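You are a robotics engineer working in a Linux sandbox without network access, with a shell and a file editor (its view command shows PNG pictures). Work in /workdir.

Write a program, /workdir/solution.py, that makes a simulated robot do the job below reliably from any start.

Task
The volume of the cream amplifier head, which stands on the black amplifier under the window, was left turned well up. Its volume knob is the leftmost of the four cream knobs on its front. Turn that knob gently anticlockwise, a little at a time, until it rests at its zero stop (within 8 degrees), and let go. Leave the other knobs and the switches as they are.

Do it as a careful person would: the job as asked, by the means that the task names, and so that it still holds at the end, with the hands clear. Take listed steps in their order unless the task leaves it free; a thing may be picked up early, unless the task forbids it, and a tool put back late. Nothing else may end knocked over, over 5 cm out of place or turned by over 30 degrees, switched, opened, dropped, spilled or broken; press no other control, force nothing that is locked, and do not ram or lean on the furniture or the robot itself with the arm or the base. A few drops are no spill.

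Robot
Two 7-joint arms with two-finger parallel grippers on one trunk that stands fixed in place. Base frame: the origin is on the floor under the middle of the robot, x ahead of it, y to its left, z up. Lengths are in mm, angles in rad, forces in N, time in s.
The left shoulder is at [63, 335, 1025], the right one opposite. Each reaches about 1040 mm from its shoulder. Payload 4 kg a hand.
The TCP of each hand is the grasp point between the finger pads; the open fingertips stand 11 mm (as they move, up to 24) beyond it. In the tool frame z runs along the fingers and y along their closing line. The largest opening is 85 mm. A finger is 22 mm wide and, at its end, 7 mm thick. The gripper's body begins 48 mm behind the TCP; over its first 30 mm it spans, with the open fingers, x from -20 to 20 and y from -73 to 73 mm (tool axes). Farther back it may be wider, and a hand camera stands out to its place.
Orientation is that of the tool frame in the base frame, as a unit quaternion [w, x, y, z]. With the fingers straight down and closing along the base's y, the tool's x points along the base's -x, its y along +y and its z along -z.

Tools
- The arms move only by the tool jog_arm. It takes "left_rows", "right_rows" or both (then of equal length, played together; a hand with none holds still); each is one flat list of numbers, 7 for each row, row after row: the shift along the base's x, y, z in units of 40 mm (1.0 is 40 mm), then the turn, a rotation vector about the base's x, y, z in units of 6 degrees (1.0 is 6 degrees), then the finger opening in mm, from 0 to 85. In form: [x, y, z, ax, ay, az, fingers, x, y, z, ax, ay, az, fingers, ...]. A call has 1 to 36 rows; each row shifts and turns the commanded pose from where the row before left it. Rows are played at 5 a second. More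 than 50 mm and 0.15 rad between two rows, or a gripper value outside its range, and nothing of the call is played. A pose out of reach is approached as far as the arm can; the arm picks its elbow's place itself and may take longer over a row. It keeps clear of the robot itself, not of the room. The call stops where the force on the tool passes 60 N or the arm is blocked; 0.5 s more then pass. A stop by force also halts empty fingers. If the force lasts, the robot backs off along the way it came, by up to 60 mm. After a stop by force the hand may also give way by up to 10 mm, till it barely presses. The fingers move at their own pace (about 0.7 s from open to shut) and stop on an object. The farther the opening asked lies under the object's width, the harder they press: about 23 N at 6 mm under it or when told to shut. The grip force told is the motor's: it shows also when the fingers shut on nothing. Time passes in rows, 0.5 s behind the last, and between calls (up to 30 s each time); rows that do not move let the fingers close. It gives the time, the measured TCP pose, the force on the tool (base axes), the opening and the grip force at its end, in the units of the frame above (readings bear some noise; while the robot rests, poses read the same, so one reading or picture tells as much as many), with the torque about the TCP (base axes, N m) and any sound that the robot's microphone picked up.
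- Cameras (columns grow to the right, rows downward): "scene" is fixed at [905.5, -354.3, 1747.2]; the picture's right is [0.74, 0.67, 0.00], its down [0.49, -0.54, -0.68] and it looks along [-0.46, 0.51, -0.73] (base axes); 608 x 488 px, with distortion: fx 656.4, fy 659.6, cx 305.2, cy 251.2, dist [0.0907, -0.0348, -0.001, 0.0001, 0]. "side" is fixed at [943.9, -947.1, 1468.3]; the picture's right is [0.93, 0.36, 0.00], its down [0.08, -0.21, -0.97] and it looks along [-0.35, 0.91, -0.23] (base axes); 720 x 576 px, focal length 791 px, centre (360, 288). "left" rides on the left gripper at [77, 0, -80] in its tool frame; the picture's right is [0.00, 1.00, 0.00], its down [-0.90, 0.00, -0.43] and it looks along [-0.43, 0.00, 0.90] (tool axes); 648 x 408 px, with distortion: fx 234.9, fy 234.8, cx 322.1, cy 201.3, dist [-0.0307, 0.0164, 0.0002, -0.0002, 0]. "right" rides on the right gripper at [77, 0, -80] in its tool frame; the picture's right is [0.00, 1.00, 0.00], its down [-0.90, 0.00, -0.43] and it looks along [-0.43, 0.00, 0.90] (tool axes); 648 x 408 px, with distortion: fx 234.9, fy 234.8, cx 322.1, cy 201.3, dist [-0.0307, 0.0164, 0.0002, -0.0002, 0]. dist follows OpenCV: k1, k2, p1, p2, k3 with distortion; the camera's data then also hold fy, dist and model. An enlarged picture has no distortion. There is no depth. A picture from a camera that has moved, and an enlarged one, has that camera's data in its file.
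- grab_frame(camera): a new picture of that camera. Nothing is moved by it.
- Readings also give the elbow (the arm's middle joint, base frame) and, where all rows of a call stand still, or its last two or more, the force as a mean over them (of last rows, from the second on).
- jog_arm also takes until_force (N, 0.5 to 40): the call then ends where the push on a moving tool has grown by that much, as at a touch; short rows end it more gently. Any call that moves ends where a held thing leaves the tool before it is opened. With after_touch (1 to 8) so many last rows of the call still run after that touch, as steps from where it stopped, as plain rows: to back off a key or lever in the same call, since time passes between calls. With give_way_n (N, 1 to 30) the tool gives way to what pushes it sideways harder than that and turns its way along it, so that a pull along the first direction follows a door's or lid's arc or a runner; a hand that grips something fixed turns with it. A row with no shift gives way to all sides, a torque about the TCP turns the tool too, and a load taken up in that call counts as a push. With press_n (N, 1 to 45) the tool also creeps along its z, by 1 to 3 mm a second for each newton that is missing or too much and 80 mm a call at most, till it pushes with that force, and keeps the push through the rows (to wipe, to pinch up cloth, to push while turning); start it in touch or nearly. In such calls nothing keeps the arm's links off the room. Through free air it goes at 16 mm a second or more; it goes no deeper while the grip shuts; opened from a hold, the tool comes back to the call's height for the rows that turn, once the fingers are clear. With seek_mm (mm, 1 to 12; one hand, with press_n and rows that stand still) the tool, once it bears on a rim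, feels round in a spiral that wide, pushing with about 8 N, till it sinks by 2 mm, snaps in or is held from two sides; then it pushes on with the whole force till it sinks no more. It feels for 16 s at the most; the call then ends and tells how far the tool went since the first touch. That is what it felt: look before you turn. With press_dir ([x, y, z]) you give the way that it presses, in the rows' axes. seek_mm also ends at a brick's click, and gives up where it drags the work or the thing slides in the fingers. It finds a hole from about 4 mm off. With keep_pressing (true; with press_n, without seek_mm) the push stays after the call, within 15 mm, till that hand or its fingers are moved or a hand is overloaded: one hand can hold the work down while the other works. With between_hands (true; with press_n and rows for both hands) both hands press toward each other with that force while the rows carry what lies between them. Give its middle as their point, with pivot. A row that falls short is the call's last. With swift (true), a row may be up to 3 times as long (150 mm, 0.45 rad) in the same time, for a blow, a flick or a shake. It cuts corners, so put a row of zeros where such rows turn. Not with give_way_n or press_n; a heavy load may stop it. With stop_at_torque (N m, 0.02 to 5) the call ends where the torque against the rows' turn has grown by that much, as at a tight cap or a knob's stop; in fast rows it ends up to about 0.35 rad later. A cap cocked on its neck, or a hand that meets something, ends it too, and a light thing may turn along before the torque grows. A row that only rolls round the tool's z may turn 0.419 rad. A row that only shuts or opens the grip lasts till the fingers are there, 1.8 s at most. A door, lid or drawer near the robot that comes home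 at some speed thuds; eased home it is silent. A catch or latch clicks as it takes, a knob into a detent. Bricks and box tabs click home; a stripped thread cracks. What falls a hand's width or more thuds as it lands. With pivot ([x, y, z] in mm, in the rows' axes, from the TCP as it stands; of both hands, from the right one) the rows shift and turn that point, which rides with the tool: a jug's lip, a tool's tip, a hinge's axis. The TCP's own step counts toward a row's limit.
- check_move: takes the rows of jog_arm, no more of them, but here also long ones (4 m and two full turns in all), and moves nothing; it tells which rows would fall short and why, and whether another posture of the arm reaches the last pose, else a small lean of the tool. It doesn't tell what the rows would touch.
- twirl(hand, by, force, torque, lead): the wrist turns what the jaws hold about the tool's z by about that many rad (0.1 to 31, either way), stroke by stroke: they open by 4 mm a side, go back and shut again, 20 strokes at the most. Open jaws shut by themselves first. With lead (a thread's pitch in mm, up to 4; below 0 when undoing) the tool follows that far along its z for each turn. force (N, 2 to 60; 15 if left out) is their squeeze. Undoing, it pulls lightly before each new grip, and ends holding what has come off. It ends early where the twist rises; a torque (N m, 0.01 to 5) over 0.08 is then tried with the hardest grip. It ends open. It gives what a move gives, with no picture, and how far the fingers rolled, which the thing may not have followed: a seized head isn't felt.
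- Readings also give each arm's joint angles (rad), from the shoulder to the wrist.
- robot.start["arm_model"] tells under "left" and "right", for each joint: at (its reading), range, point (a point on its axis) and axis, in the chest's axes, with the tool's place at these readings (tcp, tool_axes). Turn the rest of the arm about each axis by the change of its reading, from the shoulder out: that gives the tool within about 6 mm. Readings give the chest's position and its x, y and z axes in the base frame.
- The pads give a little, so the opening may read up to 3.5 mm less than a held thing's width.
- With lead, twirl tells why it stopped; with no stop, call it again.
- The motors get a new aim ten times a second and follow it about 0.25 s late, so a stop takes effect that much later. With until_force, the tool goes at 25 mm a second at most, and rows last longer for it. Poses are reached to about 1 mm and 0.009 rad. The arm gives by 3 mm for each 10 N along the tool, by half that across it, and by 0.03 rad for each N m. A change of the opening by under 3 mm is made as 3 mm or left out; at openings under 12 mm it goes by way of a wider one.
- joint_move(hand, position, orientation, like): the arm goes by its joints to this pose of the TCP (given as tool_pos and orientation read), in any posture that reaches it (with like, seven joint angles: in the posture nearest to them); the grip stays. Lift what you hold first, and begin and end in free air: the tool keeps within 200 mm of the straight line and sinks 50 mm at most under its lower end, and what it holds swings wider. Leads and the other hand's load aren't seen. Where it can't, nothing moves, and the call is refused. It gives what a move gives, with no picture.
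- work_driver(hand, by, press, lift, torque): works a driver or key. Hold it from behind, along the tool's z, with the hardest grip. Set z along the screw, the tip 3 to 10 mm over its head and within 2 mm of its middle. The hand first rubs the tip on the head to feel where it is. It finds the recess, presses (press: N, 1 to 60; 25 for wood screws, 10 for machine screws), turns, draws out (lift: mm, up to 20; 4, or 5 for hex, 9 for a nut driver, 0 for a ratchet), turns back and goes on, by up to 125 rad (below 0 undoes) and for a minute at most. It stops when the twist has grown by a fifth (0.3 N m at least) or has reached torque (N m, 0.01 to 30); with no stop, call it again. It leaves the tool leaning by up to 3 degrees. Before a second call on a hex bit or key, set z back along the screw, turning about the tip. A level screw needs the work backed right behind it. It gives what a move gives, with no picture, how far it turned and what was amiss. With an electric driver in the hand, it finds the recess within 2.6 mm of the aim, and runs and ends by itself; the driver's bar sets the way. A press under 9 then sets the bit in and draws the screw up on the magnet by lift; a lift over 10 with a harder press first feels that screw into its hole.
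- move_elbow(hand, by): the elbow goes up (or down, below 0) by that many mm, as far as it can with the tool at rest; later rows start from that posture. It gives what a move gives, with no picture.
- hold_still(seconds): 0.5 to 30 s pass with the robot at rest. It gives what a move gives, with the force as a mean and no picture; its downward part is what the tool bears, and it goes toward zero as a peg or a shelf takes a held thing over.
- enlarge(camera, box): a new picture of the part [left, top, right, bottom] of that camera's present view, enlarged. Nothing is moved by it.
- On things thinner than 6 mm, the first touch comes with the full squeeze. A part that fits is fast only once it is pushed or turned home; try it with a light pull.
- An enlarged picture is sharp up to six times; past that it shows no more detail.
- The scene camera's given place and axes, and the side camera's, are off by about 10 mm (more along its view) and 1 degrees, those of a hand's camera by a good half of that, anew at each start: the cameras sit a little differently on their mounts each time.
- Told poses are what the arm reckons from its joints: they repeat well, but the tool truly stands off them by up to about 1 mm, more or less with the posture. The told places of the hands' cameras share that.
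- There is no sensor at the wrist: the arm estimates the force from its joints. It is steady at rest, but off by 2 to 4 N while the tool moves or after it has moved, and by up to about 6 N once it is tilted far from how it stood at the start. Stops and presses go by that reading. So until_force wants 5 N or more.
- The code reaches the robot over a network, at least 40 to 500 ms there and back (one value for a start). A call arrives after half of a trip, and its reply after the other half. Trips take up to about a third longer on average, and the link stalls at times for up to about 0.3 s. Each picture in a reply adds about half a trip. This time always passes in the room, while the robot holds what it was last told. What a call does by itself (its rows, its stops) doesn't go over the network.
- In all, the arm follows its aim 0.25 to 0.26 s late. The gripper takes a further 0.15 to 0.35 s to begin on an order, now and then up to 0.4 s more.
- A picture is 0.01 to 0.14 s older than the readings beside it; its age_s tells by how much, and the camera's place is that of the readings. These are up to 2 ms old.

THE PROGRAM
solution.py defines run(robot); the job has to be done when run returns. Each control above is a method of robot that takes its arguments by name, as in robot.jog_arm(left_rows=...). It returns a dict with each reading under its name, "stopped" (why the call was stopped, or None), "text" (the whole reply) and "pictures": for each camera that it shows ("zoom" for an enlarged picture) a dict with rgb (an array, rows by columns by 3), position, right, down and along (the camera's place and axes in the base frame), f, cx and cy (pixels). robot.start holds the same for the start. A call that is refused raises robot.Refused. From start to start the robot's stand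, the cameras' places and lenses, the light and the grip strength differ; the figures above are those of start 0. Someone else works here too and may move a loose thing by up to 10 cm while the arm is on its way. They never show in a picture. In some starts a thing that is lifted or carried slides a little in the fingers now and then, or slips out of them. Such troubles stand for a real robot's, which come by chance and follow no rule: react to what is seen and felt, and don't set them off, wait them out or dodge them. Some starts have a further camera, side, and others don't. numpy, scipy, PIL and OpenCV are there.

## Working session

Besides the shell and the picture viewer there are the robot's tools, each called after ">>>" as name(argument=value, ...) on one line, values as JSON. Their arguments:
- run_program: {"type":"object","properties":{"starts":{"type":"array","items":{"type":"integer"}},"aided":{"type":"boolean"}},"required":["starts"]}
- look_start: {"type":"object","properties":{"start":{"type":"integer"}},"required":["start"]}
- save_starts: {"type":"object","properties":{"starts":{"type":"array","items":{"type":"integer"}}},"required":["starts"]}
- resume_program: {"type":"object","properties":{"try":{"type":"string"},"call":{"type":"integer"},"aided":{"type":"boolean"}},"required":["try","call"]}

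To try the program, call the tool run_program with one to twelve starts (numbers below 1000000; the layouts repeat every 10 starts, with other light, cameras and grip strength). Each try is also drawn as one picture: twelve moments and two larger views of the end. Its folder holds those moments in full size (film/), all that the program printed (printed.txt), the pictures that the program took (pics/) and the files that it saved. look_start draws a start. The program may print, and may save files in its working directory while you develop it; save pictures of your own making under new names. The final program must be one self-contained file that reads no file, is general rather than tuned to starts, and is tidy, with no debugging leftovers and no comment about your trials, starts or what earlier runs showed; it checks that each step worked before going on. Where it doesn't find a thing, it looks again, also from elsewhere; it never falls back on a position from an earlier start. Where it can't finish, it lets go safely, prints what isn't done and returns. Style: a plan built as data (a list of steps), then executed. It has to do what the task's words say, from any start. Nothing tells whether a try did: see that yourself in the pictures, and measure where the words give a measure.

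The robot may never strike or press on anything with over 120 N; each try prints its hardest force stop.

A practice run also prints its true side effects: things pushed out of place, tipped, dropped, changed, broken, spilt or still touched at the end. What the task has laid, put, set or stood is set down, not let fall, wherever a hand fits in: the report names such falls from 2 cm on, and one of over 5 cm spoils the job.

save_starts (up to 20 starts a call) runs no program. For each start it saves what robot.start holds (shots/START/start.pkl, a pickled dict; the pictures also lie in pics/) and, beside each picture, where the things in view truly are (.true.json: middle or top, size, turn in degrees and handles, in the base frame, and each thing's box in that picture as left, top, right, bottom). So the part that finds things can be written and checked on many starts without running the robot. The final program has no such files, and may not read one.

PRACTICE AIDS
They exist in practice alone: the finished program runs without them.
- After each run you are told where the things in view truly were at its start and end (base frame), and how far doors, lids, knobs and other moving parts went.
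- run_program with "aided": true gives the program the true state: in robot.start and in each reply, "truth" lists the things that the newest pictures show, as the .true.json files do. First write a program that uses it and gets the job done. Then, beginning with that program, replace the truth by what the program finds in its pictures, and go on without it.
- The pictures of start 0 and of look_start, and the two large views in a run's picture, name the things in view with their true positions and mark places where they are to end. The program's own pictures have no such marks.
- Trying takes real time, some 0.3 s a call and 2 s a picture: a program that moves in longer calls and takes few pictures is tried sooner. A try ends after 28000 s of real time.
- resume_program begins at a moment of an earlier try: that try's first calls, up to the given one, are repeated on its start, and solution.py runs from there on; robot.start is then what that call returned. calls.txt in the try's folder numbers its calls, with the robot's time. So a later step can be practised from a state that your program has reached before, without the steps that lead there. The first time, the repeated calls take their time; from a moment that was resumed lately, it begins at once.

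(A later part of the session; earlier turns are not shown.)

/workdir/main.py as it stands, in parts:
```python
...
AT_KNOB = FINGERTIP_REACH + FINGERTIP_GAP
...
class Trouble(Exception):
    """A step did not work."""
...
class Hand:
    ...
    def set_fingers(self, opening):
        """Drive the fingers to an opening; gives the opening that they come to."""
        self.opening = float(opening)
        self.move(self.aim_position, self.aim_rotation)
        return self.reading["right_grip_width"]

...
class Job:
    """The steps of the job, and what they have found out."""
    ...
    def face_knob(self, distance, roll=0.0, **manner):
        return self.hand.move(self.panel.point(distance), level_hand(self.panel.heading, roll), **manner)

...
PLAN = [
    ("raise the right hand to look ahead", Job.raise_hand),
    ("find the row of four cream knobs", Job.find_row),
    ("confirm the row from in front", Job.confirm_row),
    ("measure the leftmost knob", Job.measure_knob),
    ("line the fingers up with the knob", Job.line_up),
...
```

>>> run_program(starts=[1,2,3,4], aided=true)

```text
start 1: the program ran to its end; ended at 90 s after 66 calls; force stops 0; side effects: none; picture: runs/007_start1/film.png
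truly, at the start (base frame, mm): cream amp head volume knob middle [783.0, -27.0, 1109.0], turned to 210.0 degrees (shut 0.0, open 270.0); tape box middle [596.0, 281.0, 1042.0], turned -45.0 degrees; tape box middle [618.0, 242.0, 1042.0], turned -45.0 degrees; tape box middle [616.0, 270.0, 1042.0], turned -45.0 degrees; boxed record set middle [527.0, 420.0, 1104.0], turned -45.0 degrees; record album middle [512.0, 434.0, 1103.0], turned -45.0 degrees; record album middle [498.0, 447.0, 1103.0], turned -45.0 degrees; tape box middle [645.0, 238.0, 1042.0], turned -45.0 degrees; record album middle [511.0, 446.0, 1103.0], turned -45.0 degrees; record album middle [494.0, 457.0, 1104.0], turned -45.0 degrees; record album middle [476.0, 466.0, 1104.0], turned -45.0 degrees; record album middle [471.0, 475.0, 1105.0], turned -45.0 degrees; record album middle [491.0, 467.0, 1104.0], turned -45.0 degrees; record album middle [463.0, 481.0, 1105.0], turned -45.0 degrees; record album middle [437.0, 513.0, 1333.0], turned -46.0 degrees; record album middle [458.0, 490.0, 1105.0], turned -45.0 degrees
truly, at the end (base frame, mm): cream amp head volume knob middle [783.0, -27.0, 1109.0], turned to 0.0 degrees (shut 0.0, open 270.0); cream amp head treble knob middle [827.0, -71.0, 1109.0], turned to 135.0 degrees (shut 0.0, open 270.0); cream amp head bass knob middle [872.0, -115.0, 1109.0], turned to 135.0 degrees (shut 0.0, open 270.0); load box load knob middle [890.0, -62.0, 1184.0], turned to 135.0 degrees (shut 0.0, open 270.0); cream amp head reverb knob middle [916.0, -159.0, 1109.0], turned to -0.0 degrees (shut 0.0, open 270.0); load box level knob middle [921.0, -89.0, 1184.0], turned to 135.0 degrees (shut 0.0, open 270.0); seat amp volume knob middle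 [807.0, -65.0, 876.0], turned to -0.0 degrees (shut 0.0, open 270.0); load box middle [919.0, 0.0, 1179.0], turned -41.0 degrees; seat amp treble knob middle [847.0, -104.0, 876.0], turned to 135.0 degrees (shut 0.0, open 270.0); cream amp head standby switch middle [964.0, -200.0, 1110.0], turned to -7.0 degrees (shut -7.0, open 7.0); seat amp bass knob middle [887.0, -144.0, 876.0], turned to 135.0 degrees (shut 0.0, open 270.0); seat amp reverb knob middle [926.0, -184.0, 876.0], turned to -0.0 degrees (shut 0.0, open 270.0); tape box middle [596.0, 281.0, 1042.0], turned -45.0 degrees; cream amp head power switch middle [1012.0, -248.0, 1110.0], turned to -7.0 degrees (shut -7.0, open 7.0); tape box middle [618.0, 242.0, 1042.0], turned -45.0 degrees; tape box middle [616.0, 270.0, 1042.0], turned -45.0 degrees
truly, parts that move: cream amp head volume knob turns from 0 (shut) to 270 (open) degrees: 210 at the start, 0 to 210.2 on the way, 0 at the end; cream amp head treble knob turns from 0 (shut) to 270 (open) degrees: 135 at the start, 135 to 135 on the way, 135 at the end; cream amp head bass knob turns from 0 (shut) to 270 (open) degrees: 135 at the start, 135 to 135 on the way, 135 at the end; cream amp head reverb knob turns from 0 (shut) to 270 (open) degrees: -0 at the start, -0 to -0 on the way, -0 at the end; load box load knob turns from 0 (shut) to 270 (open) degrees: 135 at the start, 135 to 135 on the way, 135 at the end; seat amp volume knob turns from 0 (shut) to 270 (open) degrees: -0 at the start, -0 to -0 on the way, -0 at the end; load box level knob turns from 0 (shut) to 270 (open) degrees: 135 at the start, 135 to 135 on the way, 135 at the end; seat amp treble knob turns from 0 (shut) to 270 (open) degrees: 135 at the start, 135 to 135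 on the way, 135 at the end
find the row of four cream knobs 12.6 [ -2.26   0.3  -13.34  45.21  60.95  13.96  11.17  19.54] [0. 0. 0. 0. 0. 0. 0.]
confirm the row from in front 14.4 [ 0.87 -1.28 -2.8  43.73 61.8  14.44 11.55 20.21] [0. 0. 0. 0. 0. 0. 0.]
measure the leftmost knob 26.9 [ 1.4   0.38 -1.12 44.63 62.79 12.78 10.29 17.79] [-6.45 -3.03  2.93 -0.01 -0.95 -0.18  0.2 ]
  misses [0.11 0.23 0.12 0.06 0.1  0.16 0.17 0.28]
  volume 209.6 210.0 off aim [-0.83  0.75 -0.58]
    twist 36.5 F [ 0.15 -0.93  1.33] Tz -0.15 22.0 21.0 180.5 
  volume 180.5 180.5 off aim [-0.74  0.16 -0.18]
    twist 43.1 F [ 0.02 -0.44  1.41] Tz 0.04 22.0 21.1 150.0 
  volume 150.3 150.0 off aim [-0.24  0.36 -0.68]
    twist 50.0 F [-0.51 -1.97  0.21] Tz 0.06 22.9 25.0 120.1 
  volume 120.3 120.1 off aim [-0.24  0.76 -0.38]
    twist 56.5 F [ 1.34 -1.55 -0.02] Tz 0.06 22.0 20.9 90.9 
  volume 90.9 90.9 off aim [-0.04 -0.54 -0.48]
    twist 62.9 F [-0.17 -0.49  0.71] Tz -0.09 22.0 20.9 60.3 
  volume 60.7 60.2 off aim [-0.34  0.26 -0.78]
    twist 70.2 F [ 0.66 -0.56  0.13] Tz -0.25 22.9 24.7 30.5 
  volume 30.5 30.5 off aim [-0.04  0.56  0.02]
    twist 76.7 F [ 1.13 -0.6   1.61] Tz -0.02 22.0 20.8 5.8 
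  volume 5.6 5.8 off aim [ 0.36 -0.14 -0.88]
    twist 83.0 F [ 0.6  -0.76  2.47] Tz -0.00 22.9 25.2 0.1 stopped in row 8 (right hand): the torque grew by the amount
  volume -0.2 0.0 off aim [ 0.26 -0.04 -0.38]
  volume -0.0 0.0 off aim [ 0.06 -0.09  0.72]
The volume knob rests at its stop; its pointer reads -0.0 degrees.

start 2: the program ran to its end; ended at 100 s after 66 calls; force stops 0; side effects: none; picture: runs/007_start2/film.png
truly, at the start (base frame, mm): cream amp head volume knob middle [819.0, 9.0, 1109.0], turned to 210.0 degrees (shut 0.0, open 270.0); tape box middle [654.0, 277.0, 1042.0], turned -45.0 degrees; tape box middle [631.0, 316.0, 1042.0], turned -45.0 degrees; tape box middle [651.0, 305.0, 1042.0], turned -45.0 degrees; tape box middle [680.0, 273.0, 1042.0], turned -45.0 degrees; boxed record set middle [562.0, 455.0, 1104.0], turned -45.0 degrees; record album middle [547.0, 469.0, 1103.0], turned -45.0 degrees; record album middle [533.0, 482.0, 1103.0], turned -45.0 degrees; record album middle [546.0, 481.0, 1103.0], turned -45.0 degrees; record album middle [530.0, 492.0, 1104.0], turned -45.0 degrees; record album middle [511.0, 502.0, 1104.0], turned -45.0 degrees; record album middle [506.0, 510.0, 1105.0], turned -45.0 degrees; record album middle [526.0, 503.0, 1104.0], turned -45.0 degrees; record album middle [498.0, 516.0, 1105.0], turned -45.0 degrees
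truly, at the end (base frame, mm): cream amp head volume knob middle [819.0, 9.0, 1109.0], turned to 0.5 degrees (shut 0.0, open 270.0); cream amp head treble knob middle [863.0, -35.0, 1109.0], turned to 135.0 degrees (shut 0.0, open 270.0); cream amp head bass knob middle [907.0, -80.0, 1109.0], turned to 135.0 degrees (shut 0.0, open 270.0); load box load knob middle [925.0, -26.0, 1184.0], turned to 135.0 degrees (shut 0.0, open 270.0); cream amp head reverb knob middle [951.0, -124.0, 1109.0], turned to -0.0 degrees (shut 0.0, open 270.0); load box level knob middle [957.0, -54.0, 1184.0], turned to 135.0 degrees (shut 0.0, open 270.0); seat amp volume knob middle [843.0, -29.0, 876.0], turned to -0.0 degrees (shut 0.0, open 270.0); load box middle [955.0, 35.0, 1179.0], turned -41.0 degrees; seat amp treble knob middle [882.0, -69.0, 876.0], turned to 135.0 degrees (shut 0.0, open 270.0); cream amp head standby switch middle [999.0, -164.0, 1110.0], turned to -7.0 degrees (shut -7.0, open 7.0); seat amp bass knob middle [922.0, -109.0, 876.0], turned to 135.0 degrees (shut 0.0, open 270.0); seat amp reverb knob middle [962.0, -149.0, 876.0], turned to -0.0 degrees (shut 0.0, open 270.0); cream amp head power switch middle [1048.0, -213.0, 1110.0], turned to -7.0 degrees (shut -7.0, open 7.0); tape box middle [680.0, 273.0, 1042.0], turned -45.0 degrees; tape box middle [654.0, 277.0, 1042.0], turned -45.0 degrees; seat amp standby switch middle [1005.0, -185.0, 877.0], turned to -7.0 degrees (shut -7.0, open 7.0)
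truly, parts that move: cream amp head volume knob turns from 0 (shut) to 270 (open) degrees: 210 at the start, 0.5 to 210.5 on the way, 0.5 at the end; cream amp head treble knob turns from 0 (shut) to 270 (open) degrees: 135 at the start, 135 to 135 on the way, 135 at the end; cream amp head bass knob turns from 0 (shut) to 270 (open) degrees: 135 at the start, 135 to 135 on the way, 135 at the end; cream amp head reverb knob turns from 0 (shut) to 270 (open) degrees: -0 at the start, -0 to -0 on the way, -0 at the end; load box load knob turns from 0 (shut) to 270 (open) degrees: 135 at the start, 135 to 135 on the way, 135 at the end; seat amp volume knob turns from 0 (shut) to 270 (open) degrees: -0 at the start, -0 to -0 on the way, -0 at the end; seat amp treble knob turns from 0 (shut) to 270 (open) degrees: 135 at the start, 135 to 135 on the way, 135 at the end; load box level knob turns from 0 (shut) to 270 (open) degrees: 135 at the start, 135 to 135 on the way, 135 at the end
find the row of four cream knobs 13.6 [-3.26  1.92  5.6  43.81 61.66 13.86 11.09 19.4 ] [0. 0. 0. 0. 0. 0. 0.]
confirm the row from in front 16.1 [-3.52  0.44  9.84 43.82 62.63 14.03 11.22 19.64] [0. 0. 0. 0. 0. 0. 0.]
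measure the leftmost knob 29.7 [-1.18 -0.43 -0.56 44.71 62.37 12.67 10.17 17.51] [ 1.77 -2.95 -2.37  0.83 -0.14  0.21  0.25]
  misses [0.11 0.15 0.13 0.12 0.09 0.06 0.17 0.22]
  volume 209.5 210.0 off aim [ 0.03  0.38 -0.27]
    twist 40.7 F [-0.02 -1.48  1.27] Tz -0.13 21.8 23.4 181.2 
  volume 181.2 181.2 off aim [ 0.66  0.26 -0.57]
    twist 48.0 F [ 0.51 -0.76  3.39] Tz -0.07 22.6 24.0 150.9 
  volume 150.9 150.9 off aim [ 0.86 -0.24 -0.77]
    twist 55.4 F [-0.18 -0.8   3.67] Tz -0.05 22.9 27.3 121.0 
  volume 120.8 120.9 off aim [ 0.76  0.46 -0.57]
    twist 62.4 F [ 0.65 -1.23  2.33] Tz -0.08 21.8 23.3 91.5 
  volume 91.1 91.6 off aim [ 0.76  0.26 -0.77]
    twist 69.2 F [-0.16 -0.93  1.69] Tz -0.08 22.6 23.3 61.4 
  volume 61.3 61.3 off aim [ 0.66 -0.34 -0.37]
    twist 76.0 F [-0.68 -1.3   3.46] Tz -0.16 22.9 26.9 31.4 
  volume 31.7 31.5 off aim [ 0.86 -0.64 -0.87]
    twist 82.8 F [ 0.25 -0.69  2.82] Tz -0.08 21.1 21.3 8.9 
  volume 8.6 8.8 off aim [ 0.26  0.26 -0.27]
    twist 90.8 F [-0.83 -0.37  3.25] Tz 0.06 22.9 23.2 0.5 stopped in row 12 (right hand): the torque grew by the amoun
  volume -0.4 0.5 off aim [ 0.26  0.26 -0.27]
  volume 0.5 0.5 off aim [ 0.3   0.17 -0.07]
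The volume knob rests at its stop; its pointer reads +0.5 degrees.

start 3: the program ran to its end; ended at 97 s after 66 calls; force stops 0; side effects: none; picture: runs/007_start3/film.png
truly, at the start (base frame, mm): cream amp head volume knob middle [783.0, 44.0, 1109.0], turned to 210.0 degrees (shut 0.0, open 270.0); tape box middle [618.0, 313.0, 1042.0], turned -45.0 degrees; tape box middle [596.0, 351.0, 1042.0], turned -45.0 degrees; turntable speed knob middle [490.0, 270.0, 1542.0], turned to 0.0 degrees (shut 0.0, open 60.0); tape box middle [616.0, 340.0, 1042.0], turned -45.0 degrees; tape box middle [645.0, 309.0, 1042.0], turned -45.0 degrees; boxed record set middle [527.0, 490.0, 1104.0], turned -45.0 degrees; record album middle [512.0, 504.0, 1103.0], turned -45.0 degrees; record album middle [498.0, 517.0, 1103.0], turned -45.0 degrees; record album middle [511.0, 517.0, 1103.0], turned -45.0 degrees; record album middle [494.0, 528.0, 1104.0], turned -45.0 degrees
truly, at the end (base frame, mm): cream amp head volume knob middle [783.0, 44.0, 1109.0], turned to 0.0 degrees (shut 0.0, open 270.0); cream amp head treble knob middle [827.0, 0.0, 1109.0], turned to 135.0 degrees (shut 0.0, open 270.0); cream amp head bass knob middle [872.0, -44.0, 1109.0], turned to 135.0 degrees (shut 0.0, open 270.0); load box load knob middle [890.0, 9.0, 1184.0], turned to 135.0 degrees (shut 0.0, open 270.0); cream amp head reverb knob middle [916.0, -88.0, 1109.0], turned to -0.0 degrees (shut 0.0, open 270.0); load box level knob middle [921.0, -18.0, 1184.0], turned to 135.0 degrees (shut 0.0, open 270.0); seat amp volume knob middle [807.0, 6.0, 876.0], turned to -0.0 degrees (shut 0.0, open 270.0); load box middle [919.0, 71.0, 1179.0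], turned -41.0 degrees; seat amp treble knob middle [847.0, -34.0, 876.0], turned to 135.0 degrees (shut 0.0, open 270.0); cream amp head standby switch middle [964.0, -129.0, 1110.0], turned to -7.0 degrees (shut -7.0, open 7.0); seat amp bass knob middle [887.0, -73.0, 876.0], turned to 135.0 degrees (shut 0.0, open 270.0); seat amp reverb knob middle [926.0, -113.0, 876.0], turned to -0.0 degrees (shut 0.0, open 270.0); cream amp head power switch middle [1012.0, -178.0, 1110.0], turned to -7.0 degrees (shut -7.0, open 7.0); tape box middle [618.0, 313.0, 1042.0], turned -45.0 degrees; tape box middle [645.0, 309.0, 1042.0], turned -45.0 degrees; tape box middle [596.0, 351.0, 1042.0], turned -45.0 degrees
truly, parts that move: cream amp head volume knob turns from 0 (shut) to 270 (open) degrees: 210 at the start, 0 to 210.2 on the way, 0 at the end; turntable speed knob turns from 0 (shut) to 60 (open) degrees: 0 at the start, 0 to 0 on the way, 0 at the end; cream amp head treble knob turns from 0 (shut) to 270 (open) degrees: 135 at the start, 135 to 135 on the way, 135 at the end; cream amp head bass knob turns from 0 (shut) to 270 (open) degrees: 135 at the start, 135 to 135 on the way, 135 at the end; cream amp head reverb knob turns from 0 (shut) to 270 (open) degrees: -0 at the start, -0 to -0 on the way, -0 at the end; load box load knob turns from 0 (shut) to 270 (open) degrees: 135 at the start, 135 to 135 on the way, 135 at the end; cream amp head standby switch turns from -7 (shut) to 7 (open) degrees: -7 at the start, -7 to -7 on the way, -7 at the end; load box level knob turns from 0 (shut) to 270 (open) degrees: 135 at the start, 135 to 135 on the way, 135 at the end
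find the row of four cream knobs 13.6 [  0.13 -16.55   9.86  44.38  62.72  16.49  13.19  23.08] [0. 0. 0. 0. 0. 0. 0.]
confirm the row from in front 16.2 [  2.8   -9.42 -10.92  44.11  59.12  13.62  10.9   19.07] [0. 0. 0. 0. 0. 0. 0.]
measure the leftmost knob 29.8 [ 0.42 -1.23 -1.3  44.31 62.35 12.73 10.32 17.54] [-0.59 -6.46 -4.06  0.   -0.11 -0.25 -0.66]
  misses [0.11 0.12 0.18 0.12 0.08 0.06 0.07 0.33]
  volume 209.4 210.0 off aim [-0.25  1.11 -0.07]
    twist 40.4 F [ 3.09  3.92 -1.25] Tz -0.06 22.0 18.7 181.4 
  volume 180.9 181.3 off aim [ 0.21  0.86 -0.67]
    twist 47.2 F [ 1.93  1.69 -0.41] Tz -0.04 22.4 18.9 150.7 
  volume 150.7 150.6 off aim [0.31 0.56 0.23]
    twist 54.4 F [2.88 0.47 0.98] Tz -0.06 22.8 18.7 120.7 
  volume 120.9 120.7 off aim [0.41 1.46 0.23]
    twist 61.2 F [1.49 2.99 2.71] Tz -0.12 22.0 19.6 91.8 
  volume 91.8 91.8 off aim [ 0.51  0.46 -0.37]
    twist 68.0 F [1.29 1.34 3.55] Tz -0.08 22.4 18.9 61.2 
  volume 60.8 61.0 off aim [ 0.11  1.46 -0.27]
    twist 75.4 F [ 2.78  0.45 -0.15] Tz -0.12 22.8 19.7 31.3 
  volume 31.3 31.3 off aim [0.01 1.16 0.33]
    twist 82.2 F [ 3.32  1.75 -1.21] Tz -0.08 22.0 19.3 6.0 
  volume 5.1 6.0 off aim [ 0.41  0.76 -0.17]
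    twist 89.0 F [ 2.59 -2.23  2.16] Tz -0.07 22.8 19.5 0.0 stopped in row 8 (right hand): the torque grew by the amount
  volume -0.4 0.0 off aim [ 0.31 -0.54 -0.27]
  volume -0.4 0.0 off aim [-0.36 -0.22  0.13]
The volume knob rests at its stop; its pointer reads -0.4 degrees.

start 4: the program ran to its end; ended at 115 s after 66 calls; force stops 0; side effects: none; picture: runs/007_start4/film.png
truly, at the start (base frame, mm): cream amp head volume knob middle [819.0, 80.0, 1109.0], turned to 210.0 degrees (shut 0.0, open 270.0); turntable speed knob middle [525.0, 306.0, 1542.0], turned to 0.0 degrees (shut 0.0, open 60.0); tape box middle [654.0, 348.0, 1042.0], turned -45.0 degrees; tape box middle [632.0, 387.0, 1042.0], turned -45.0 degrees; tape box middle [651.0, 376.0, 1042.0], turned -45.0 degrees; tape box middle [680.0, 344.0, 1042.0], turned -45.0 degrees; boxed record set middle [562.0, 526.0, 1104.0], turned -45.0 degrees
truly, at the end (base frame, mm): cream amp head volume knob middle [819.0, 80.0, 1109.0], turned to 0.1 degrees (shut 0.0, open 270.0); cream amp head treble knob middle [863.0, 35.0, 1109.0], turned to 135.0 degrees (shut 0.0, open 270.0); cream amp head bass knob middle [907.0, -9.0, 1109.0], turned to 135.0 degrees (shut 0.0, open 270.0); load box load knob middle [925.0, 44.0, 1184.0], turned to 135.0 degrees (shut 0.0, open 270.0); cream amp head reverb knob middle [951.0, -53.0, 1109.0], turned to -0.0 degrees (shut 0.0, open 270.0); load box level knob middle [957.0, 17.0, 1184.0], turned to 135.0 degrees (shut 0.0, open 270.0); seat amp volume knob middle [843.0, 42.0, 876.0], turned to -0.0 degrees (shut 0.0, open 270.0); load box middle [955.0, 106.0, 1179.0], turned -41.0 degrees; seat amp treble knob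 middle [882.0, 2.0, 876.0], turned to 135.0 degrees (shut 0.0, open 270.0); cream amp head standby switch middle [999.0, -94.0, 1110.0], turned to -7.0 degrees (shut -7.0, open 7.0); seat amp bass knob middle [922.0, -38.0, 876.0], turned to 135.0 degrees (shut 0.0, open 270.0); seat amp reverb knob middle [962.0, -78.0, 876.0], turned to -0.0 degrees (shut 0.0, open 270.0); cream amp head power switch middle [1048.0, -142.0, 1110.0], turned to -7.0 degrees (shut -7.0, open 7.0); tape box middle [680.0, 344.0, 1042.0], turned -45.0 degrees; seat amp standby switch middle [1005.0, -114.0, 877.0], turned to -7.0 degrees (shut -7.0, open 7.0); tape box middle [654.0, 348.0, 1042.0], turned -45.0 degrees
truly, parts that move: cream amp head volume knob turns from 0 (shut) to 270 (open) degrees: 210 at the start, 0.1 to 210.3 on the way, 0.1 at the end; turntable speed knob turns from 0 (shut) to 60 (open) degrees: 0 at the start, 0 to 0 on the way, 0 at the end; cream amp head treble knob turns from 0 (shut) to 270 (open) degrees: 135 at the start, 135 to 135 on the way, 135 at the end; cream amp head bass knob turns from 0 (shut) to 270 (open) degrees: 135 at the start, 135 to 135 on the way, 135 at the end; cream amp head reverb knob turns from 0 (shut) to 270 (open) degrees: -0 at the start, -0 to -0 on the way, -0 at the end; cream amp head standby switch turns from -7 (shut) to 7 (open) degrees: -7 at the start, -7 to -7 on the way, -7 at the end; seat amp volume knob turns from 0 (shut) to 270 (open) degrees: -0 at the start, -0 to -0 on the way, -0 at the end; load box load knob turns from 0 (shut) to 270 (open) degrees: 135 at the start, 135 to 135 on the way, 135 at the end
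find the row of four cream knobs 14.1 [-6.86  8.59 -9.58 45.69 60.89 13.33 10.66 18.66] [0. 0. 0. 0. 0. 0. 0.]
confirm the row from in front 17.4 [-7.24  5.7   2.15 44.62 62.35 13.88 11.1  19.43] [0. 0. 0. 0. 0. 0. 0.]
measure the leftmost knob 33.0 [ 0.04 -0.49 -1.8  44.5  62.38 12.68 10.19 17.64] [ 5.59 -0.16  2.68  0.74 -0.18 -0.12  0.24]
  misses [0.1  0.12 0.14 0.1  0.11 0.11 0.12 0.27]
  volume 209.8 210.0 off aim [ 0.32 -1.05  0.29]
    twist 46.8 F [-1.31 -6.8   2.35] Tz -0.10 22.0 16.7 181.4 
  volume 181.1 181.3 off aim [ 0.45 -1.28 -0.11]
    twist 54.6 F [ 1.06 -5.11  4.4 ] Tz -0.04 22.4 16.8 151.0 
  volume 151.1 150.9 off aim [ 0.25 -1.28 -0.71]
    twist 63.2 F [ 0.57 -6.87  0.81] Tz -0.07 22.8 19.8 121.2 
  volume 121.3 121.2 off aim [ 0.45 -1.28 -1.01]
    twist 72.1 F [-2.12 -4.63  5.25] Tz -0.13 22.0 17.7 92.2 
  volume 92.3 92.3 off aim [ 0.15 -0.98 -0.51]
    twist 80.7 F [-2.4  -7.    0.87] Tz -0.09 22.4 16.6 62.2 
  volume 62.1 62.1 off aim [ 0.15 -0.48 -0.31]
    twist 88.6 F [ 1.25 -3.56  2.32] Tz -0.16 22.8 19.7 32.3 
  volume 31.7 32.3 off aim [ 0.85 -1.38 -0.11]
    twist 96.4 F [ 0.25 -5.23  2.01] Tz -0.08 21.6 16.9 7.2 
  volume 6.6 7.1 off aim [-0.15 -1.08 -0.41]
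    twist 104.9 F [-4.32 -3.52  2.84] Tz -0.08 22.8 21.3 0.1 stopped in row 10 (right hand): the torque grew by the amoun
  volume 0.2 0.1 off aim [-0.05 -0.68  0.29]
  volume 0.0 0.1 off aim [-0.05 -0.13  0.49]
The volume knob rests at its stop; its pointer reads +0.0 degrees.
```

View /workdir/runs/007_start3/film.png

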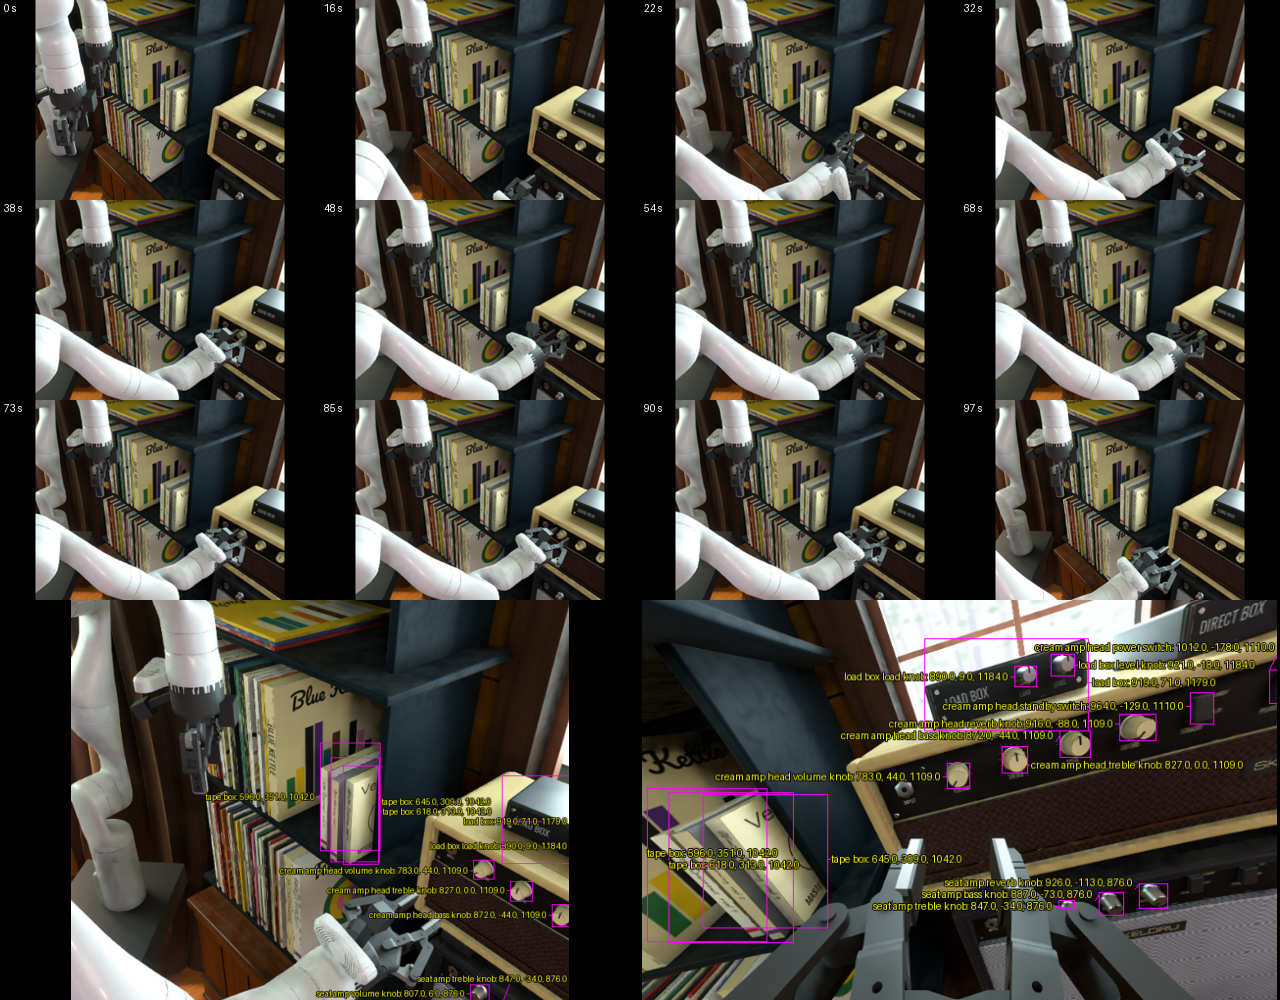

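```bash
cd /workdir && cat > fault_tail.py <<'EOF'

# ---- fault injection (practice only)
_state = dict(attempt=0, look=0, strokes=0)
_row = row_of_knobs
_raise = Job.raise_hand
def _count(job):
    _state['attempt'] += 1; _state['look'] = 0; _state['strokes'] = 0
    print('ATTEMPT', _state['attempt'])
    _raise(job)
PLAN[0] = (PLAN[0][0], _count)
def row_of_knobs(view):
    _state['look'] += 1
    a, n = _state['attempt'], _state['look']
    spots = _row(view)
    hidden = a == 1 or (a == 2 and n in (1, 2, 5)) or (a == 3 and n <= 4)
    print('  look', n, 'seen' if spots is not None else 'NOT seen', '(hidden)' if hidden else '')
    return None if hidden else spots
_stroke = Job.stroke
def _faulty(self, angle, pace, squeeze):
    _state['strokes'] += 1
    if _state['attempt'] == 2 and _state['strokes'] == 3:
        self.hand.set_fingers(2 * self.panel.face_radius - squeeze)
        self.face_knob(AT_KNOB, 0.0, degrees_per_row=4)
        raise Trouble('forced')
    _stroke(self, angle, pace, squeeze)
Job.stroke = _faulty
EOF
cat main.py fault_tail.py > solution.py && python3 -c "import solution"
```

```text
(no output)
```

>>> run_program(starts=[1,4], aided=true)

```text
start 1: the program ran to its end; ended at 157 s after 117 calls; force stops 0; side effects: none; picture: runs/008_start1/film.png
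truly, at the start (base frame, mm): cream amp head volume knob middle [783.0, -27.0, 1109.0], turned to 210.0 degrees (shut 0.0, open 270.0); tape box middle [596.0, 281.0, 1042.0], turned -45.0 degrees; tape box middle [618.0, 242.0, 1042.0], turned -45.0 degrees; tape box middle [616.0, 270.0, 1042.0], turned -45.0 degrees; boxed record set middle [527.0, 420.0, 1104.0], turned -45.0 degrees; record album middle [512.0, 434.0, 1103.0], turned -45.0 degrees; record album middle [498.0, 447.0, 1103.0], turned -45.0 degrees; tape box middle [645.0, 238.0, 1042.0], turned -45.0 degrees; record album middle [511.0, 446.0, 1103.0], turned -45.0 degrees; record album middle [494.0, 457.0, 1104.0], turned -45.0 degrees; record album middle [476.0, 466.0, 1104.0], turned -45.0 degrees; record album middle [471.0, 475.0, 1105.0], turned -45.0 degrees; record album middle [491.0, 467.0, 1104.0], turned -45.0 degrees; record album middle [463.0, 481.0, 1105.0], turned -45.0 degrees; record album middle [437.0, 513.0, 1333.0], turned -46.0 degrees; record album middle [458.0, 490.0, 1105.0], turned -45.0 degrees
truly, at the end (base frame, mm): cream amp head volume knob middle [783.0, -27.0, 1109.0], turned to 0.5 degrees (shut 0.0, open 270.0); cream amp head treble knob middle [827.0, -71.0, 1109.0], turned to 135.0 degrees (shut 0.0, open 270.0); cream amp head bass knob middle [872.0, -115.0, 1109.0], turned to 135.0 degrees (shut 0.0, open 270.0); load box load knob middle [890.0, -62.0, 1184.0], turned to 135.0 degrees (shut 0.0, open 270.0); cream amp head reverb knob middle [916.0, -159.0, 1109.0], turned to -0.0 degrees (shut 0.0, open 270.0); load box level knob middle [921.0, -89.0, 1184.0], turned to 135.0 degrees (shut 0.0, open 270.0); seat amp volume knob middle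 [807.0, -65.0, 876.0], turned to -0.0 degrees (shut 0.0, open 270.0); load box middle [919.0, 0.0, 1179.0], turned -41.0 degrees; seat amp treble knob middle [847.0, -104.0, 876.0], turned to 135.0 degrees (shut 0.0, open 270.0); cream amp head standby switch middle [964.0, -200.0, 1110.0], turned to -7.0 degrees (shut -7.0, open 7.0); seat amp bass knob middle [887.0, -144.0, 876.0], turned to 135.0 degrees (shut 0.0, open 270.0); seat amp reverb knob middle [926.0, -184.0, 876.0], turned to -0.0 degrees (shut 0.0, open 270.0); tape box middle [596.0, 281.0, 1042.0], turned -45.0 degrees; tape box middle [618.0, 242.0, 1042.0], turned -45.0 degrees; cream amp head power switch middle [1012.0, -248.0, 1110.0], turned to -7.0 degrees (shut -7.0, open 7.0); tape box middle [616.0, 270.0, 1042.0], turned -45.0 degrees
truly, parts that move: cream amp head volume knob turns from 0 (shut) to 270 (open) degrees: 210 at the start, 0.5 to 210.2 on the way, 0.5 at the end; cream amp head treble knob turns from 0 (shut) to 270 (open) degrees: 135 at the start, 135 to 135 on the way, 135 at the end; cream amp head bass knob turns from 0 (shut) to 270 (open) degrees: 135 at the start, 135 to 135 on the way, 135 at the end; cream amp head reverb knob turns from 0 (shut) to 270 (open) degrees: -0 at the start, -0 to -0 on the way, -0 at the end; load box load knob turns from 0 (shut) to 270 (open) degrees: 135 at the start, 135 to 135 on the way, 135 at the end; seat amp volume knob turns from 0 (shut) to 270 (open) degrees: -0 at the start, -0 to -0 on the way, -0 at the end; load box level knob turns from 0 (shut) to 270 (open) degrees: 135 at the start, 135 to 135 on the way, 135 at the end; seat amp treble knob turns from 0 (shut) to 270 (open) degrees: 135 at the start, 135 to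 135 on the way, 135 at the end
ATTEMPT 1
  look 1 seen (hidden)
  look 2 seen (hidden)
  look 3 seen (hidden)
  look 4 seen (hidden)
  look 5 seen (hidden)
  look 6 seen (hidden)
Could not find the row of four cream knobs: no such row is seen.
ATTEMPT 2
  look 1 seen (hidden)
  look 2 seen (hidden)
  look 3 seen 
  look 4 seen 
  look 5 seen (hidden)
  look 6 seen 
Could not turn the knob down to its stop: forced.
ATTEMPT 3
  look 1 seen (hidden)
  look 2 seen (hidden)
  look 3 seen (hidden)
  look 4 seen (hidden)
  look 5 seen 
  look 6 seen 
  look 7 seen 
The volume knob rests at its stop; its pointer reads +0.2 degrees.

start 4: the program ran to its end; ended at 188 s after 117 calls; force stops 0; side effects: none; picture: runs/008_start4/film.png
truly, at the start (base frame, mm): cream amp head volume knob middle [819.0, 80.0, 1109.0], turned to 210.0 degrees (shut 0.0, open 270.0); turntable speed knob middle [525.0, 306.0, 1542.0], turned to 0.0 degrees (shut 0.0, open 60.0); tape box middle [654.0, 348.0, 1042.0], turned -45.0 degrees; tape box middle [632.0, 387.0, 1042.0], turned -45.0 degrees; tape box middle [651.0, 376.0, 1042.0], turned -45.0 degrees; tape box middle [680.0, 344.0, 1042.0], turned -45.0 degrees; boxed record set middle [562.0, 526.0, 1104.0], turned -45.0 degrees
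truly, at the end (base frame, mm): cream amp head volume knob middle [819.0, 80.0, 1109.0], turned to 0.5 degrees (shut 0.0, open 270.0); cream amp head treble knob middle [863.0, 35.0, 1109.0], turned to 135.0 degrees (shut 0.0, open 270.0); cream amp head bass knob middle [907.0, -9.0, 1109.0], turned to 135.0 degrees (shut 0.0, open 270.0); load box load knob middle [925.0, 44.0, 1184.0], turned to 135.0 degrees (shut 0.0, open 270.0); cream amp head reverb knob middle [951.0, -53.0, 1109.0], turned to -0.0 degrees (shut 0.0, open 270.0); load box level knob middle [957.0, 17.0, 1184.0], turned to 135.0 degrees (shut 0.0, open 270.0); seat amp volume knob middle [843.0, 42.0, 876.0], turned to -0.0 degrees (shut 0.0, open 270.0); load box middle [955.0, 106.0, 1179.0], turned -41.0 degrees; seat amp treble knob middle [882.0, 2.0, 876.0], turned to 135.0 degrees (shut 0.0, open 270.0); cream amp head standby switch middle [999.0, -94.0, 1110.0], turned to -7.0 degrees (shut -7.0, open 7.0); seat amp bass knob middle [922.0, -38.0, 876.0], turned to 135.0 degrees (shut 0.0, open 270.0); seat amp reverb knob middle [962.0, -78.0, 876.0], turned to -0.0 degrees (shut 0.0, open 270.0); cream amp head power switch middle [1048.0, -142.0, 1110.0], turned to -7.0 degrees (shut -7.0, open 7.0); tape box middle [680.0, 344.0, 1042.0], turned -45.0 degrees; seat amp standby switch middle [1005.0, -114.0, 877.0], turned to -7.0 degrees (shut -7.0, open 7.0); tape box middle [654.0, 348.0, 1042.0], turned -45.0 degrees
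truly, parts that move: cream amp head volume knob turns from 0 (shut) to 270 (open) degrees: 210 at the start, 0.5 to 210.3 on the way, 0.5 at the end; turntable speed knob turns from 0 (shut) to 60 (open) degrees: 0 at the start, 0 to 0 on the way, 0 at the end; cream amp head treble knob turns from 0 (shut) to 270 (open) degrees: 135 at the start, 135 to 135 on the way, 135 at the end; cream amp head bass knob turns from 0 (shut) to 270 (open) degrees: 135 at the start, 135 to 135 on the way, 135 at the end; cream amp head reverb knob turns from 0 (shut) to 270 (open) degrees: -0 at the start, -0 to -0 on the way, -0 at the end; cream amp head standby switch turns from -7 (shut) to 7 (open) degrees: -7 at the start, -7 to -7 on the way, -7 at the end; seat amp volume knob turns from 0 (shut) to 270 (open) degrees: -0 at the start, -0 to -0 on the way, -0 at the end; load box load knob turns from 0 (shut) to 270 (open) degrees: 135 at the start, 135 to 135 on the way, 135 at the end
ATTEMPT 1
  look 1 seen (hidden)
  look 2 seen (hidden)
  look 3 seen (hidden)
  look 4 seen (hidden)
  look 5 seen (hidden)
  look 6 seen (hidden)
Could not find the row of four cream knobs: no such row is seen.
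ATTEMPT 2
  look 1 seen (hidden)
  look 2 seen (hidden)
  look 3 seen 
  look 4 seen 
  look 5 seen (hidden)
  look 6 seen 
Could not turn the knob down to its stop: forced.
ATTEMPT 3
  look 1 seen (hidden)
  look 2 seen (hidden)
  look 3 seen (hidden)
  look 4 seen (hidden)
  look 5 seen 
  look 6 seen 
  look 7 seen 
The volume knob rests at its stop; its pointer reads +0.5 degrees.
```

```bash
cd /workdir && cp main.py solution.py && python3 -c "import solution" && (python3 -m pyflakes solution.py 2>/dev/null; grep -n "truth\|pickle\|open(\|debug" solution.py; wc -l solution.py; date)
```

```text
554 solution.py
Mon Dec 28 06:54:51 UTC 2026
```

>>> run_program(starts=[100,211,322,433,544,655,766,877,988,1099,2345,67890])

```text
start 100: the program ran to its end; ended at 98 s after 66 calls; force stops 0; side effects: none; picture: runs/009_start100/film.png
truly, at the start (base frame, mm): cream amp head volume knob middle [819.0, 80.0, 1109.0], turned to 210.0 degrees (shut 0.0, open 270.0); tape box middle [654.0, 348.0, 1042.0], turned -45.0 degrees; tape box middle [632.0, 387.0, 1042.0], turned -45.0 degrees; tape box middle [651.0, 376.0, 1042.0], turned -45.0 degrees; tape box middle [680.0, 344.0, 1042.0], turned -45.0 degrees
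truly, at the end (base frame, mm): cream amp head volume knob middle [819.0, 80.0, 1109.0], turned to 0.2 degrees (shut 0.0, open 270.0); cream amp head treble knob middle [863.0, 35.0, 1109.0], turned to 135.0 degrees (shut 0.0, open 270.0); cream amp head bass knob middle [907.0, -9.0, 1109.0], turned to 135.0 degrees (shut 0.0, open 270.0); load box load knob middle [925.0, 44.0, 1184.0], turned to 135.0 degrees (shut 0.0, open 270.0); cream amp head reverb knob middle [951.0, -53.0, 1109.0], turned to -0.0 degrees (shut 0.0, open 270.0); load box level knob middle [957.0, 17.0, 1184.0], turned to 135.0 degrees (shut 0.0, open 270.0); seat amp volume knob middle [843.0, 42.0, 876.0], turned to -0.0 degrees (shut 0.0, open 270.0); load box middle [955.0, 106.0, 1179.0], turned -41.0 degrees; seat amp treble knob middle [882.0, 2.0, 876.0], turned to 135.0 degrees (shut 0.0, open 270.0); cream amp head standby switch middle [999.0, -94.0, 1110.0], turned to -7.0 degrees (shut -7.0, open 7.0); seat amp bass knob middle [922.0, -38.0, 876.0], turned to 135.0 degrees (shut 0.0, open 270.0); seat amp reverb knob middle [962.0, -78.0, 876.0], turned to -0.0 degrees (shut 0.0, open 270.0); cream amp head power switch middle [1048.0, -142.0, 1110.0], turned to -7.0 degrees (shut -7.0, open 7.0); tape box middle [680.0, 344.0, 1042.0], turned -45.0 degrees; seat amp standby switch middle [1005.0, -114.0, 877.0], turned to -7.0 degrees (shut -7.0, open 7.0); tape box middle [654.0, 348.0, 1042.0], turned -45.0 degrees
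truly, parts that move: cream amp head volume knob turns from 0 (shut) to 270 (open) degrees: 210 at the start, 0.2 to 210.3 on the way, 0.2 at the end; cream amp head treble knob turns from 0 (shut) to 270 (open) degrees: 135 at the start, 135 to 135 on the way, 135 at the end; cream amp head bass knob turns from 0 (shut) to 270 (open) degrees: 135 at the start, 135 to 135 on the way, 135 at the end; cream amp head reverb knob turns from 0 (shut) to 270 (open) degrees: -0 at the start, -0 to -0 on the way, -0 at the end; cream amp head standby switch turns from -7 (shut) to 7 (open) degrees: -7 at the start, -7 to -7 on the way, -7 at the end; seat amp volume knob turns from 0 (shut) to 270 (open) degrees: -0 at the start, -0 to -0 on the way, -0 at the end; load box load knob turns from 0 (shut) to 270 (open) degrees: 135 at the start, 135 to 135 on the way, 135 at the end; seat amp treble knob turns from 0 (shut) to 270 (open) degrees: 135 at the start, 135 to 135 on the way, 135 at the end
The volume knob rests at its stop; its pointer reads +0.1 degrees.

start 211: the program ran to its end; ended at 102 s after 66 calls; force stops 0; side effects: none; picture: runs/009_start211/film.png
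truly, at the start (base frame, mm): cream amp head volume knob middle [783.0, -27.0, 1109.0], turned to 210.0 degrees (shut 0.0, open 270.0); tape box middle [618.0, 242.0, 1042.0], turned -45.0 degrees; tape box middle [596.0, 281.0, 1042.0], turned -45.0 degrees; tape box middle [616.0, 270.0, 1042.0], turned -45.0 degrees; tape box middle [645.0, 238.0, 1042.0], turned -45.0 degrees; boxed record set middle [527.0, 420.0, 1104.0], turned -45.0 degrees; record album middle [512.0, 434.0, 1103.0], turned -45.0 degrees; record album middle [498.0, 447.0, 1103.0], turned -45.0 degrees; record album middle [511.0, 446.0, 1103.0], turned -45.0 degrees; record album middle [494.0, 457.0, 1104.0], turned -45.0 degrees; record album middle [476.0, 466.0, 1104.0], turned -45.0 degrees; record album middle [491.0, 467.0, 1104.0], turned -45.0 degrees; record album middle [471.0, 475.0, 1105.0], turned -45.0 degrees; record album middle [463.0, 481.0, 1105.0], turned -45.0 degrees; record album middle [458.0, 490.0, 1105.0], turned -45.0 degrees; record album middle [451.0, 497.0, 1106.0], turned -45.0 degrees
truly, at the end (base frame, mm): cream amp head volume knob middle [783.0, -27.0, 1109.0], turned to 0.1 degrees (shut 0.0, open 270.0); cream amp head treble knob middle [827.0, -71.0, 1109.0], turned to 135.0 degrees (shut 0.0, open 270.0); cream amp head bass knob middle [872.0, -115.0, 1109.0], turned to 135.0 degrees (shut 0.0, open 270.0); load box load knob middle [890.0, -62.0, 1184.0], turned to 135.0 degrees (shut 0.0, open 270.0); cream amp head reverb knob middle [916.0, -159.0, 1109.0], turned to -0.0 degrees (shut 0.0, open 270.0); load box level knob middle [921.0, -89.0, 1184.0], turned to 135.0 degrees (shut 0.0, open 270.0); seat amp volume knob middle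 [807.0, -65.0, 876.0], turned to -0.0 degrees (shut 0.0, open 270.0); load box middle [919.0, 0.0, 1179.0], turned -41.0 degrees; seat amp treble knob middle [847.0, -104.0, 876.0], turned to 135.0 degrees (shut 0.0, open 270.0); cream amp head standby switch middle [964.0, -200.0, 1110.0], turned to -7.0 degrees (shut -7.0, open 7.0); seat amp bass knob middle [887.0, -144.0, 876.0], turned to 135.0 degrees (shut 0.0, open 270.0); tape box middle [618.0, 242.0, 1042.0], turned -45.0 degrees; tape box middle [596.0, 281.0, 1042.0], turned -45.0 degrees; seat amp reverb knob middle [926.0, -184.0, 876.0], turned to -0.0 degrees (shut 0.0, open 270.0); tape box middle [616.0, 270.0, 1042.0], turned -45.0 degrees; cream amp head power switch middle [1012.0, -248.0, 1110.0], turned to -7.0 degrees (shut -7.0, open 7.0)
truly, parts that move: cream amp head volume knob turns from 0 (shut) to 270 (open) degrees: 210 at the start, 0.1 to 210.4 on the way, 0.1 at the end; cream amp head treble knob turns from 0 (shut) to 270 (open) degrees: 135 at the start, 135 to 135 on the way, 135 at the end; cream amp head bass knob turns from 0 (shut) to 270 (open) degrees: 135 at the start, 135 to 135 on the way, 135 at the end; cream amp head reverb knob turns from 0 (shut) to 270 (open) degrees: -0 at the start, -0 to -0 on the way, -0 at the end; load box load knob turns from 0 (shut) to 270 (open) degrees: 135 at the start, 135 to 135 on the way, 135 at the end; seat amp volume knob turns from 0 (shut) to 270 (open) degrees: -0 at the start, -0 to -0 on the way, -0 at the end; load box level knob turns from 0 (shut) to 270 (open) degrees: 135 at the start, 135 to 135 on the way, 135 at the end; seat amp treble knob turns from 0 (shut) to 270 (open) degrees: 135 at the start, 135 to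 135 on the way, 135 at the end
The volume knob rests at its stop; its pointer reads +0.1 degrees.

start 322: the program ran to its end; ended at 105 s after 71 calls; force stops 0; side effects: none; picture: runs/009_start322/film.png
truly, at the start (base frame, mm): cream amp head volume knob middle [819.0, 9.0, 1109.0], turned to 210.0 degrees (shut 0.0, open 270.0); tape box middle [654.0, 277.0, 1042.0], turned -45.0 degrees; tape box middle [631.0, 316.0, 1042.0], turned -45.0 degrees; tape box middle [651.0, 305.0, 1042.0], turned -45.0 degrees; tape box middle [680.0, 273.0, 1042.0], turned -45.0 degrees; boxed record set middle [562.0, 455.0, 1104.0], turned -45.0 degrees; record album middle [547.0, 469.0, 1103.0], turned -45.0 degrees; record album middle [533.0, 482.0, 1103.0], turned -45.0 degrees; record album middle [546.0, 481.0, 1103.0], turned -45.0 degrees; record album middle [530.0, 492.0, 1104.0], turned -45.0 degrees; record album middle [511.0, 502.0, 1104.0], turned -45.0 degrees; record album middle [506.0, 510.0, 1105.0], turned -45.0 degrees; record album middle [526.0, 503.0, 1104.0], turned -45.0 degrees; record album middle [498.0, 516.0, 1105.0], turned -45.0 degrees; record album middle [494.0, 525.0, 1105.0], turned -45.0 degrees; record album middle [487.0, 532.0, 1106.0], turned -45.0 degrees
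truly, at the end (base frame, mm): cream amp head volume knob middle [819.0, 9.0, 1109.0], turned to 0.2 degrees (shut 0.0, open 270.0); cream amp head treble knob middle [863.0, -35.0, 1109.0], turned to 135.0 degrees (shut 0.0, open 270.0); cream amp head bass knob middle [907.0, -80.0, 1109.0], turned to 135.0 degrees (shut 0.0, open 270.0); load box load knob middle [925.0, -26.0, 1184.0], turned to 135.0 degrees (shut 0.0, open 270.0); cream amp head reverb knob middle [951.0, -124.0, 1109.0], turned to -0.0 degrees (shut 0.0, open 270.0); load box level knob middle [957.0, -54.0, 1184.0], turned to 135.0 degrees (shut 0.0, open 270.0); seat amp volume knob middle [843.0, -29.0, 876.0], turned to -0.0 degrees (shut 0.0, open 270.0); load box middle [955.0, 35.0, 1179.0], turned -41.0 degrees; seat amp treble knob middle [882.0, -69.0, 876.0], turned to 135.0 degrees (shut 0.0, open 270.0); cream amp head standby switch middle [999.0, -164.0, 1110.0], turned to -7.0 degrees (shut -7.0, open 7.0); seat amp bass knob middle [922.0, -109.0, 876.0], turned to 135.0 degrees (shut 0.0, open 270.0); seat amp reverb knob middle [962.0, -149.0, 876.0], turned to -0.0 degrees (shut 0.0, open 270.0); cream amp head power switch middle [1048.0, -213.0, 1110.0], turned to -7.0 degrees (shut -7.0, open 7.0); tape box middle [680.0, 273.0, 1042.0], turned -45.0 degrees; tape box middle [654.0, 277.0, 1042.0], turned -45.0 degrees; tape box middle [631.0, 316.0, 1042.0], turned -45.0 degrees
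truly, parts that move: cream amp head volume knob turns from 0 (shut) to 270 (open) degrees: 210 at the start, 0.2 to 210.6 on the way, 0.2 at the end; cream amp head treble knob turns from 0 (shut) to 270 (open) degrees: 135 at the start, 135 to 135 on the way, 135 at the end; cream amp head bass knob turns from 0 (shut) to 270 (open) degrees: 135 at the start, 135 to 135 on the way, 135 at the end; cream amp head reverb knob turns from 0 (shut) to 270 (open) degrees: -0 at the start, -0 to -0 on the way, -0 at the end; load box load knob turns from 0 (shut) to 270 (open) degrees: 135 at the start, 135 to 135 on the way, 135 at the end; seat amp volume knob turns from 0 (shut) to 270 (open) degrees: -0 at the start, -0 to -0 on the way, -0 at the end; seat amp treble knob turns from 0 (shut) to 270 (open) degrees: 135 at the start, 135 to 135 on the way, 135 at the end; load box level knob turns from 0 (shut) to 270 (open) degrees: 135 at the start, 135 to 135 on the way, 135 at the end
The volume knob rests at its stop; its pointer reads -0.2 degrees.

start 433: the program ran to its end; ended at 107 s after 66 calls; force stops 0; side effects: none; picture: runs/009_start433/film.png
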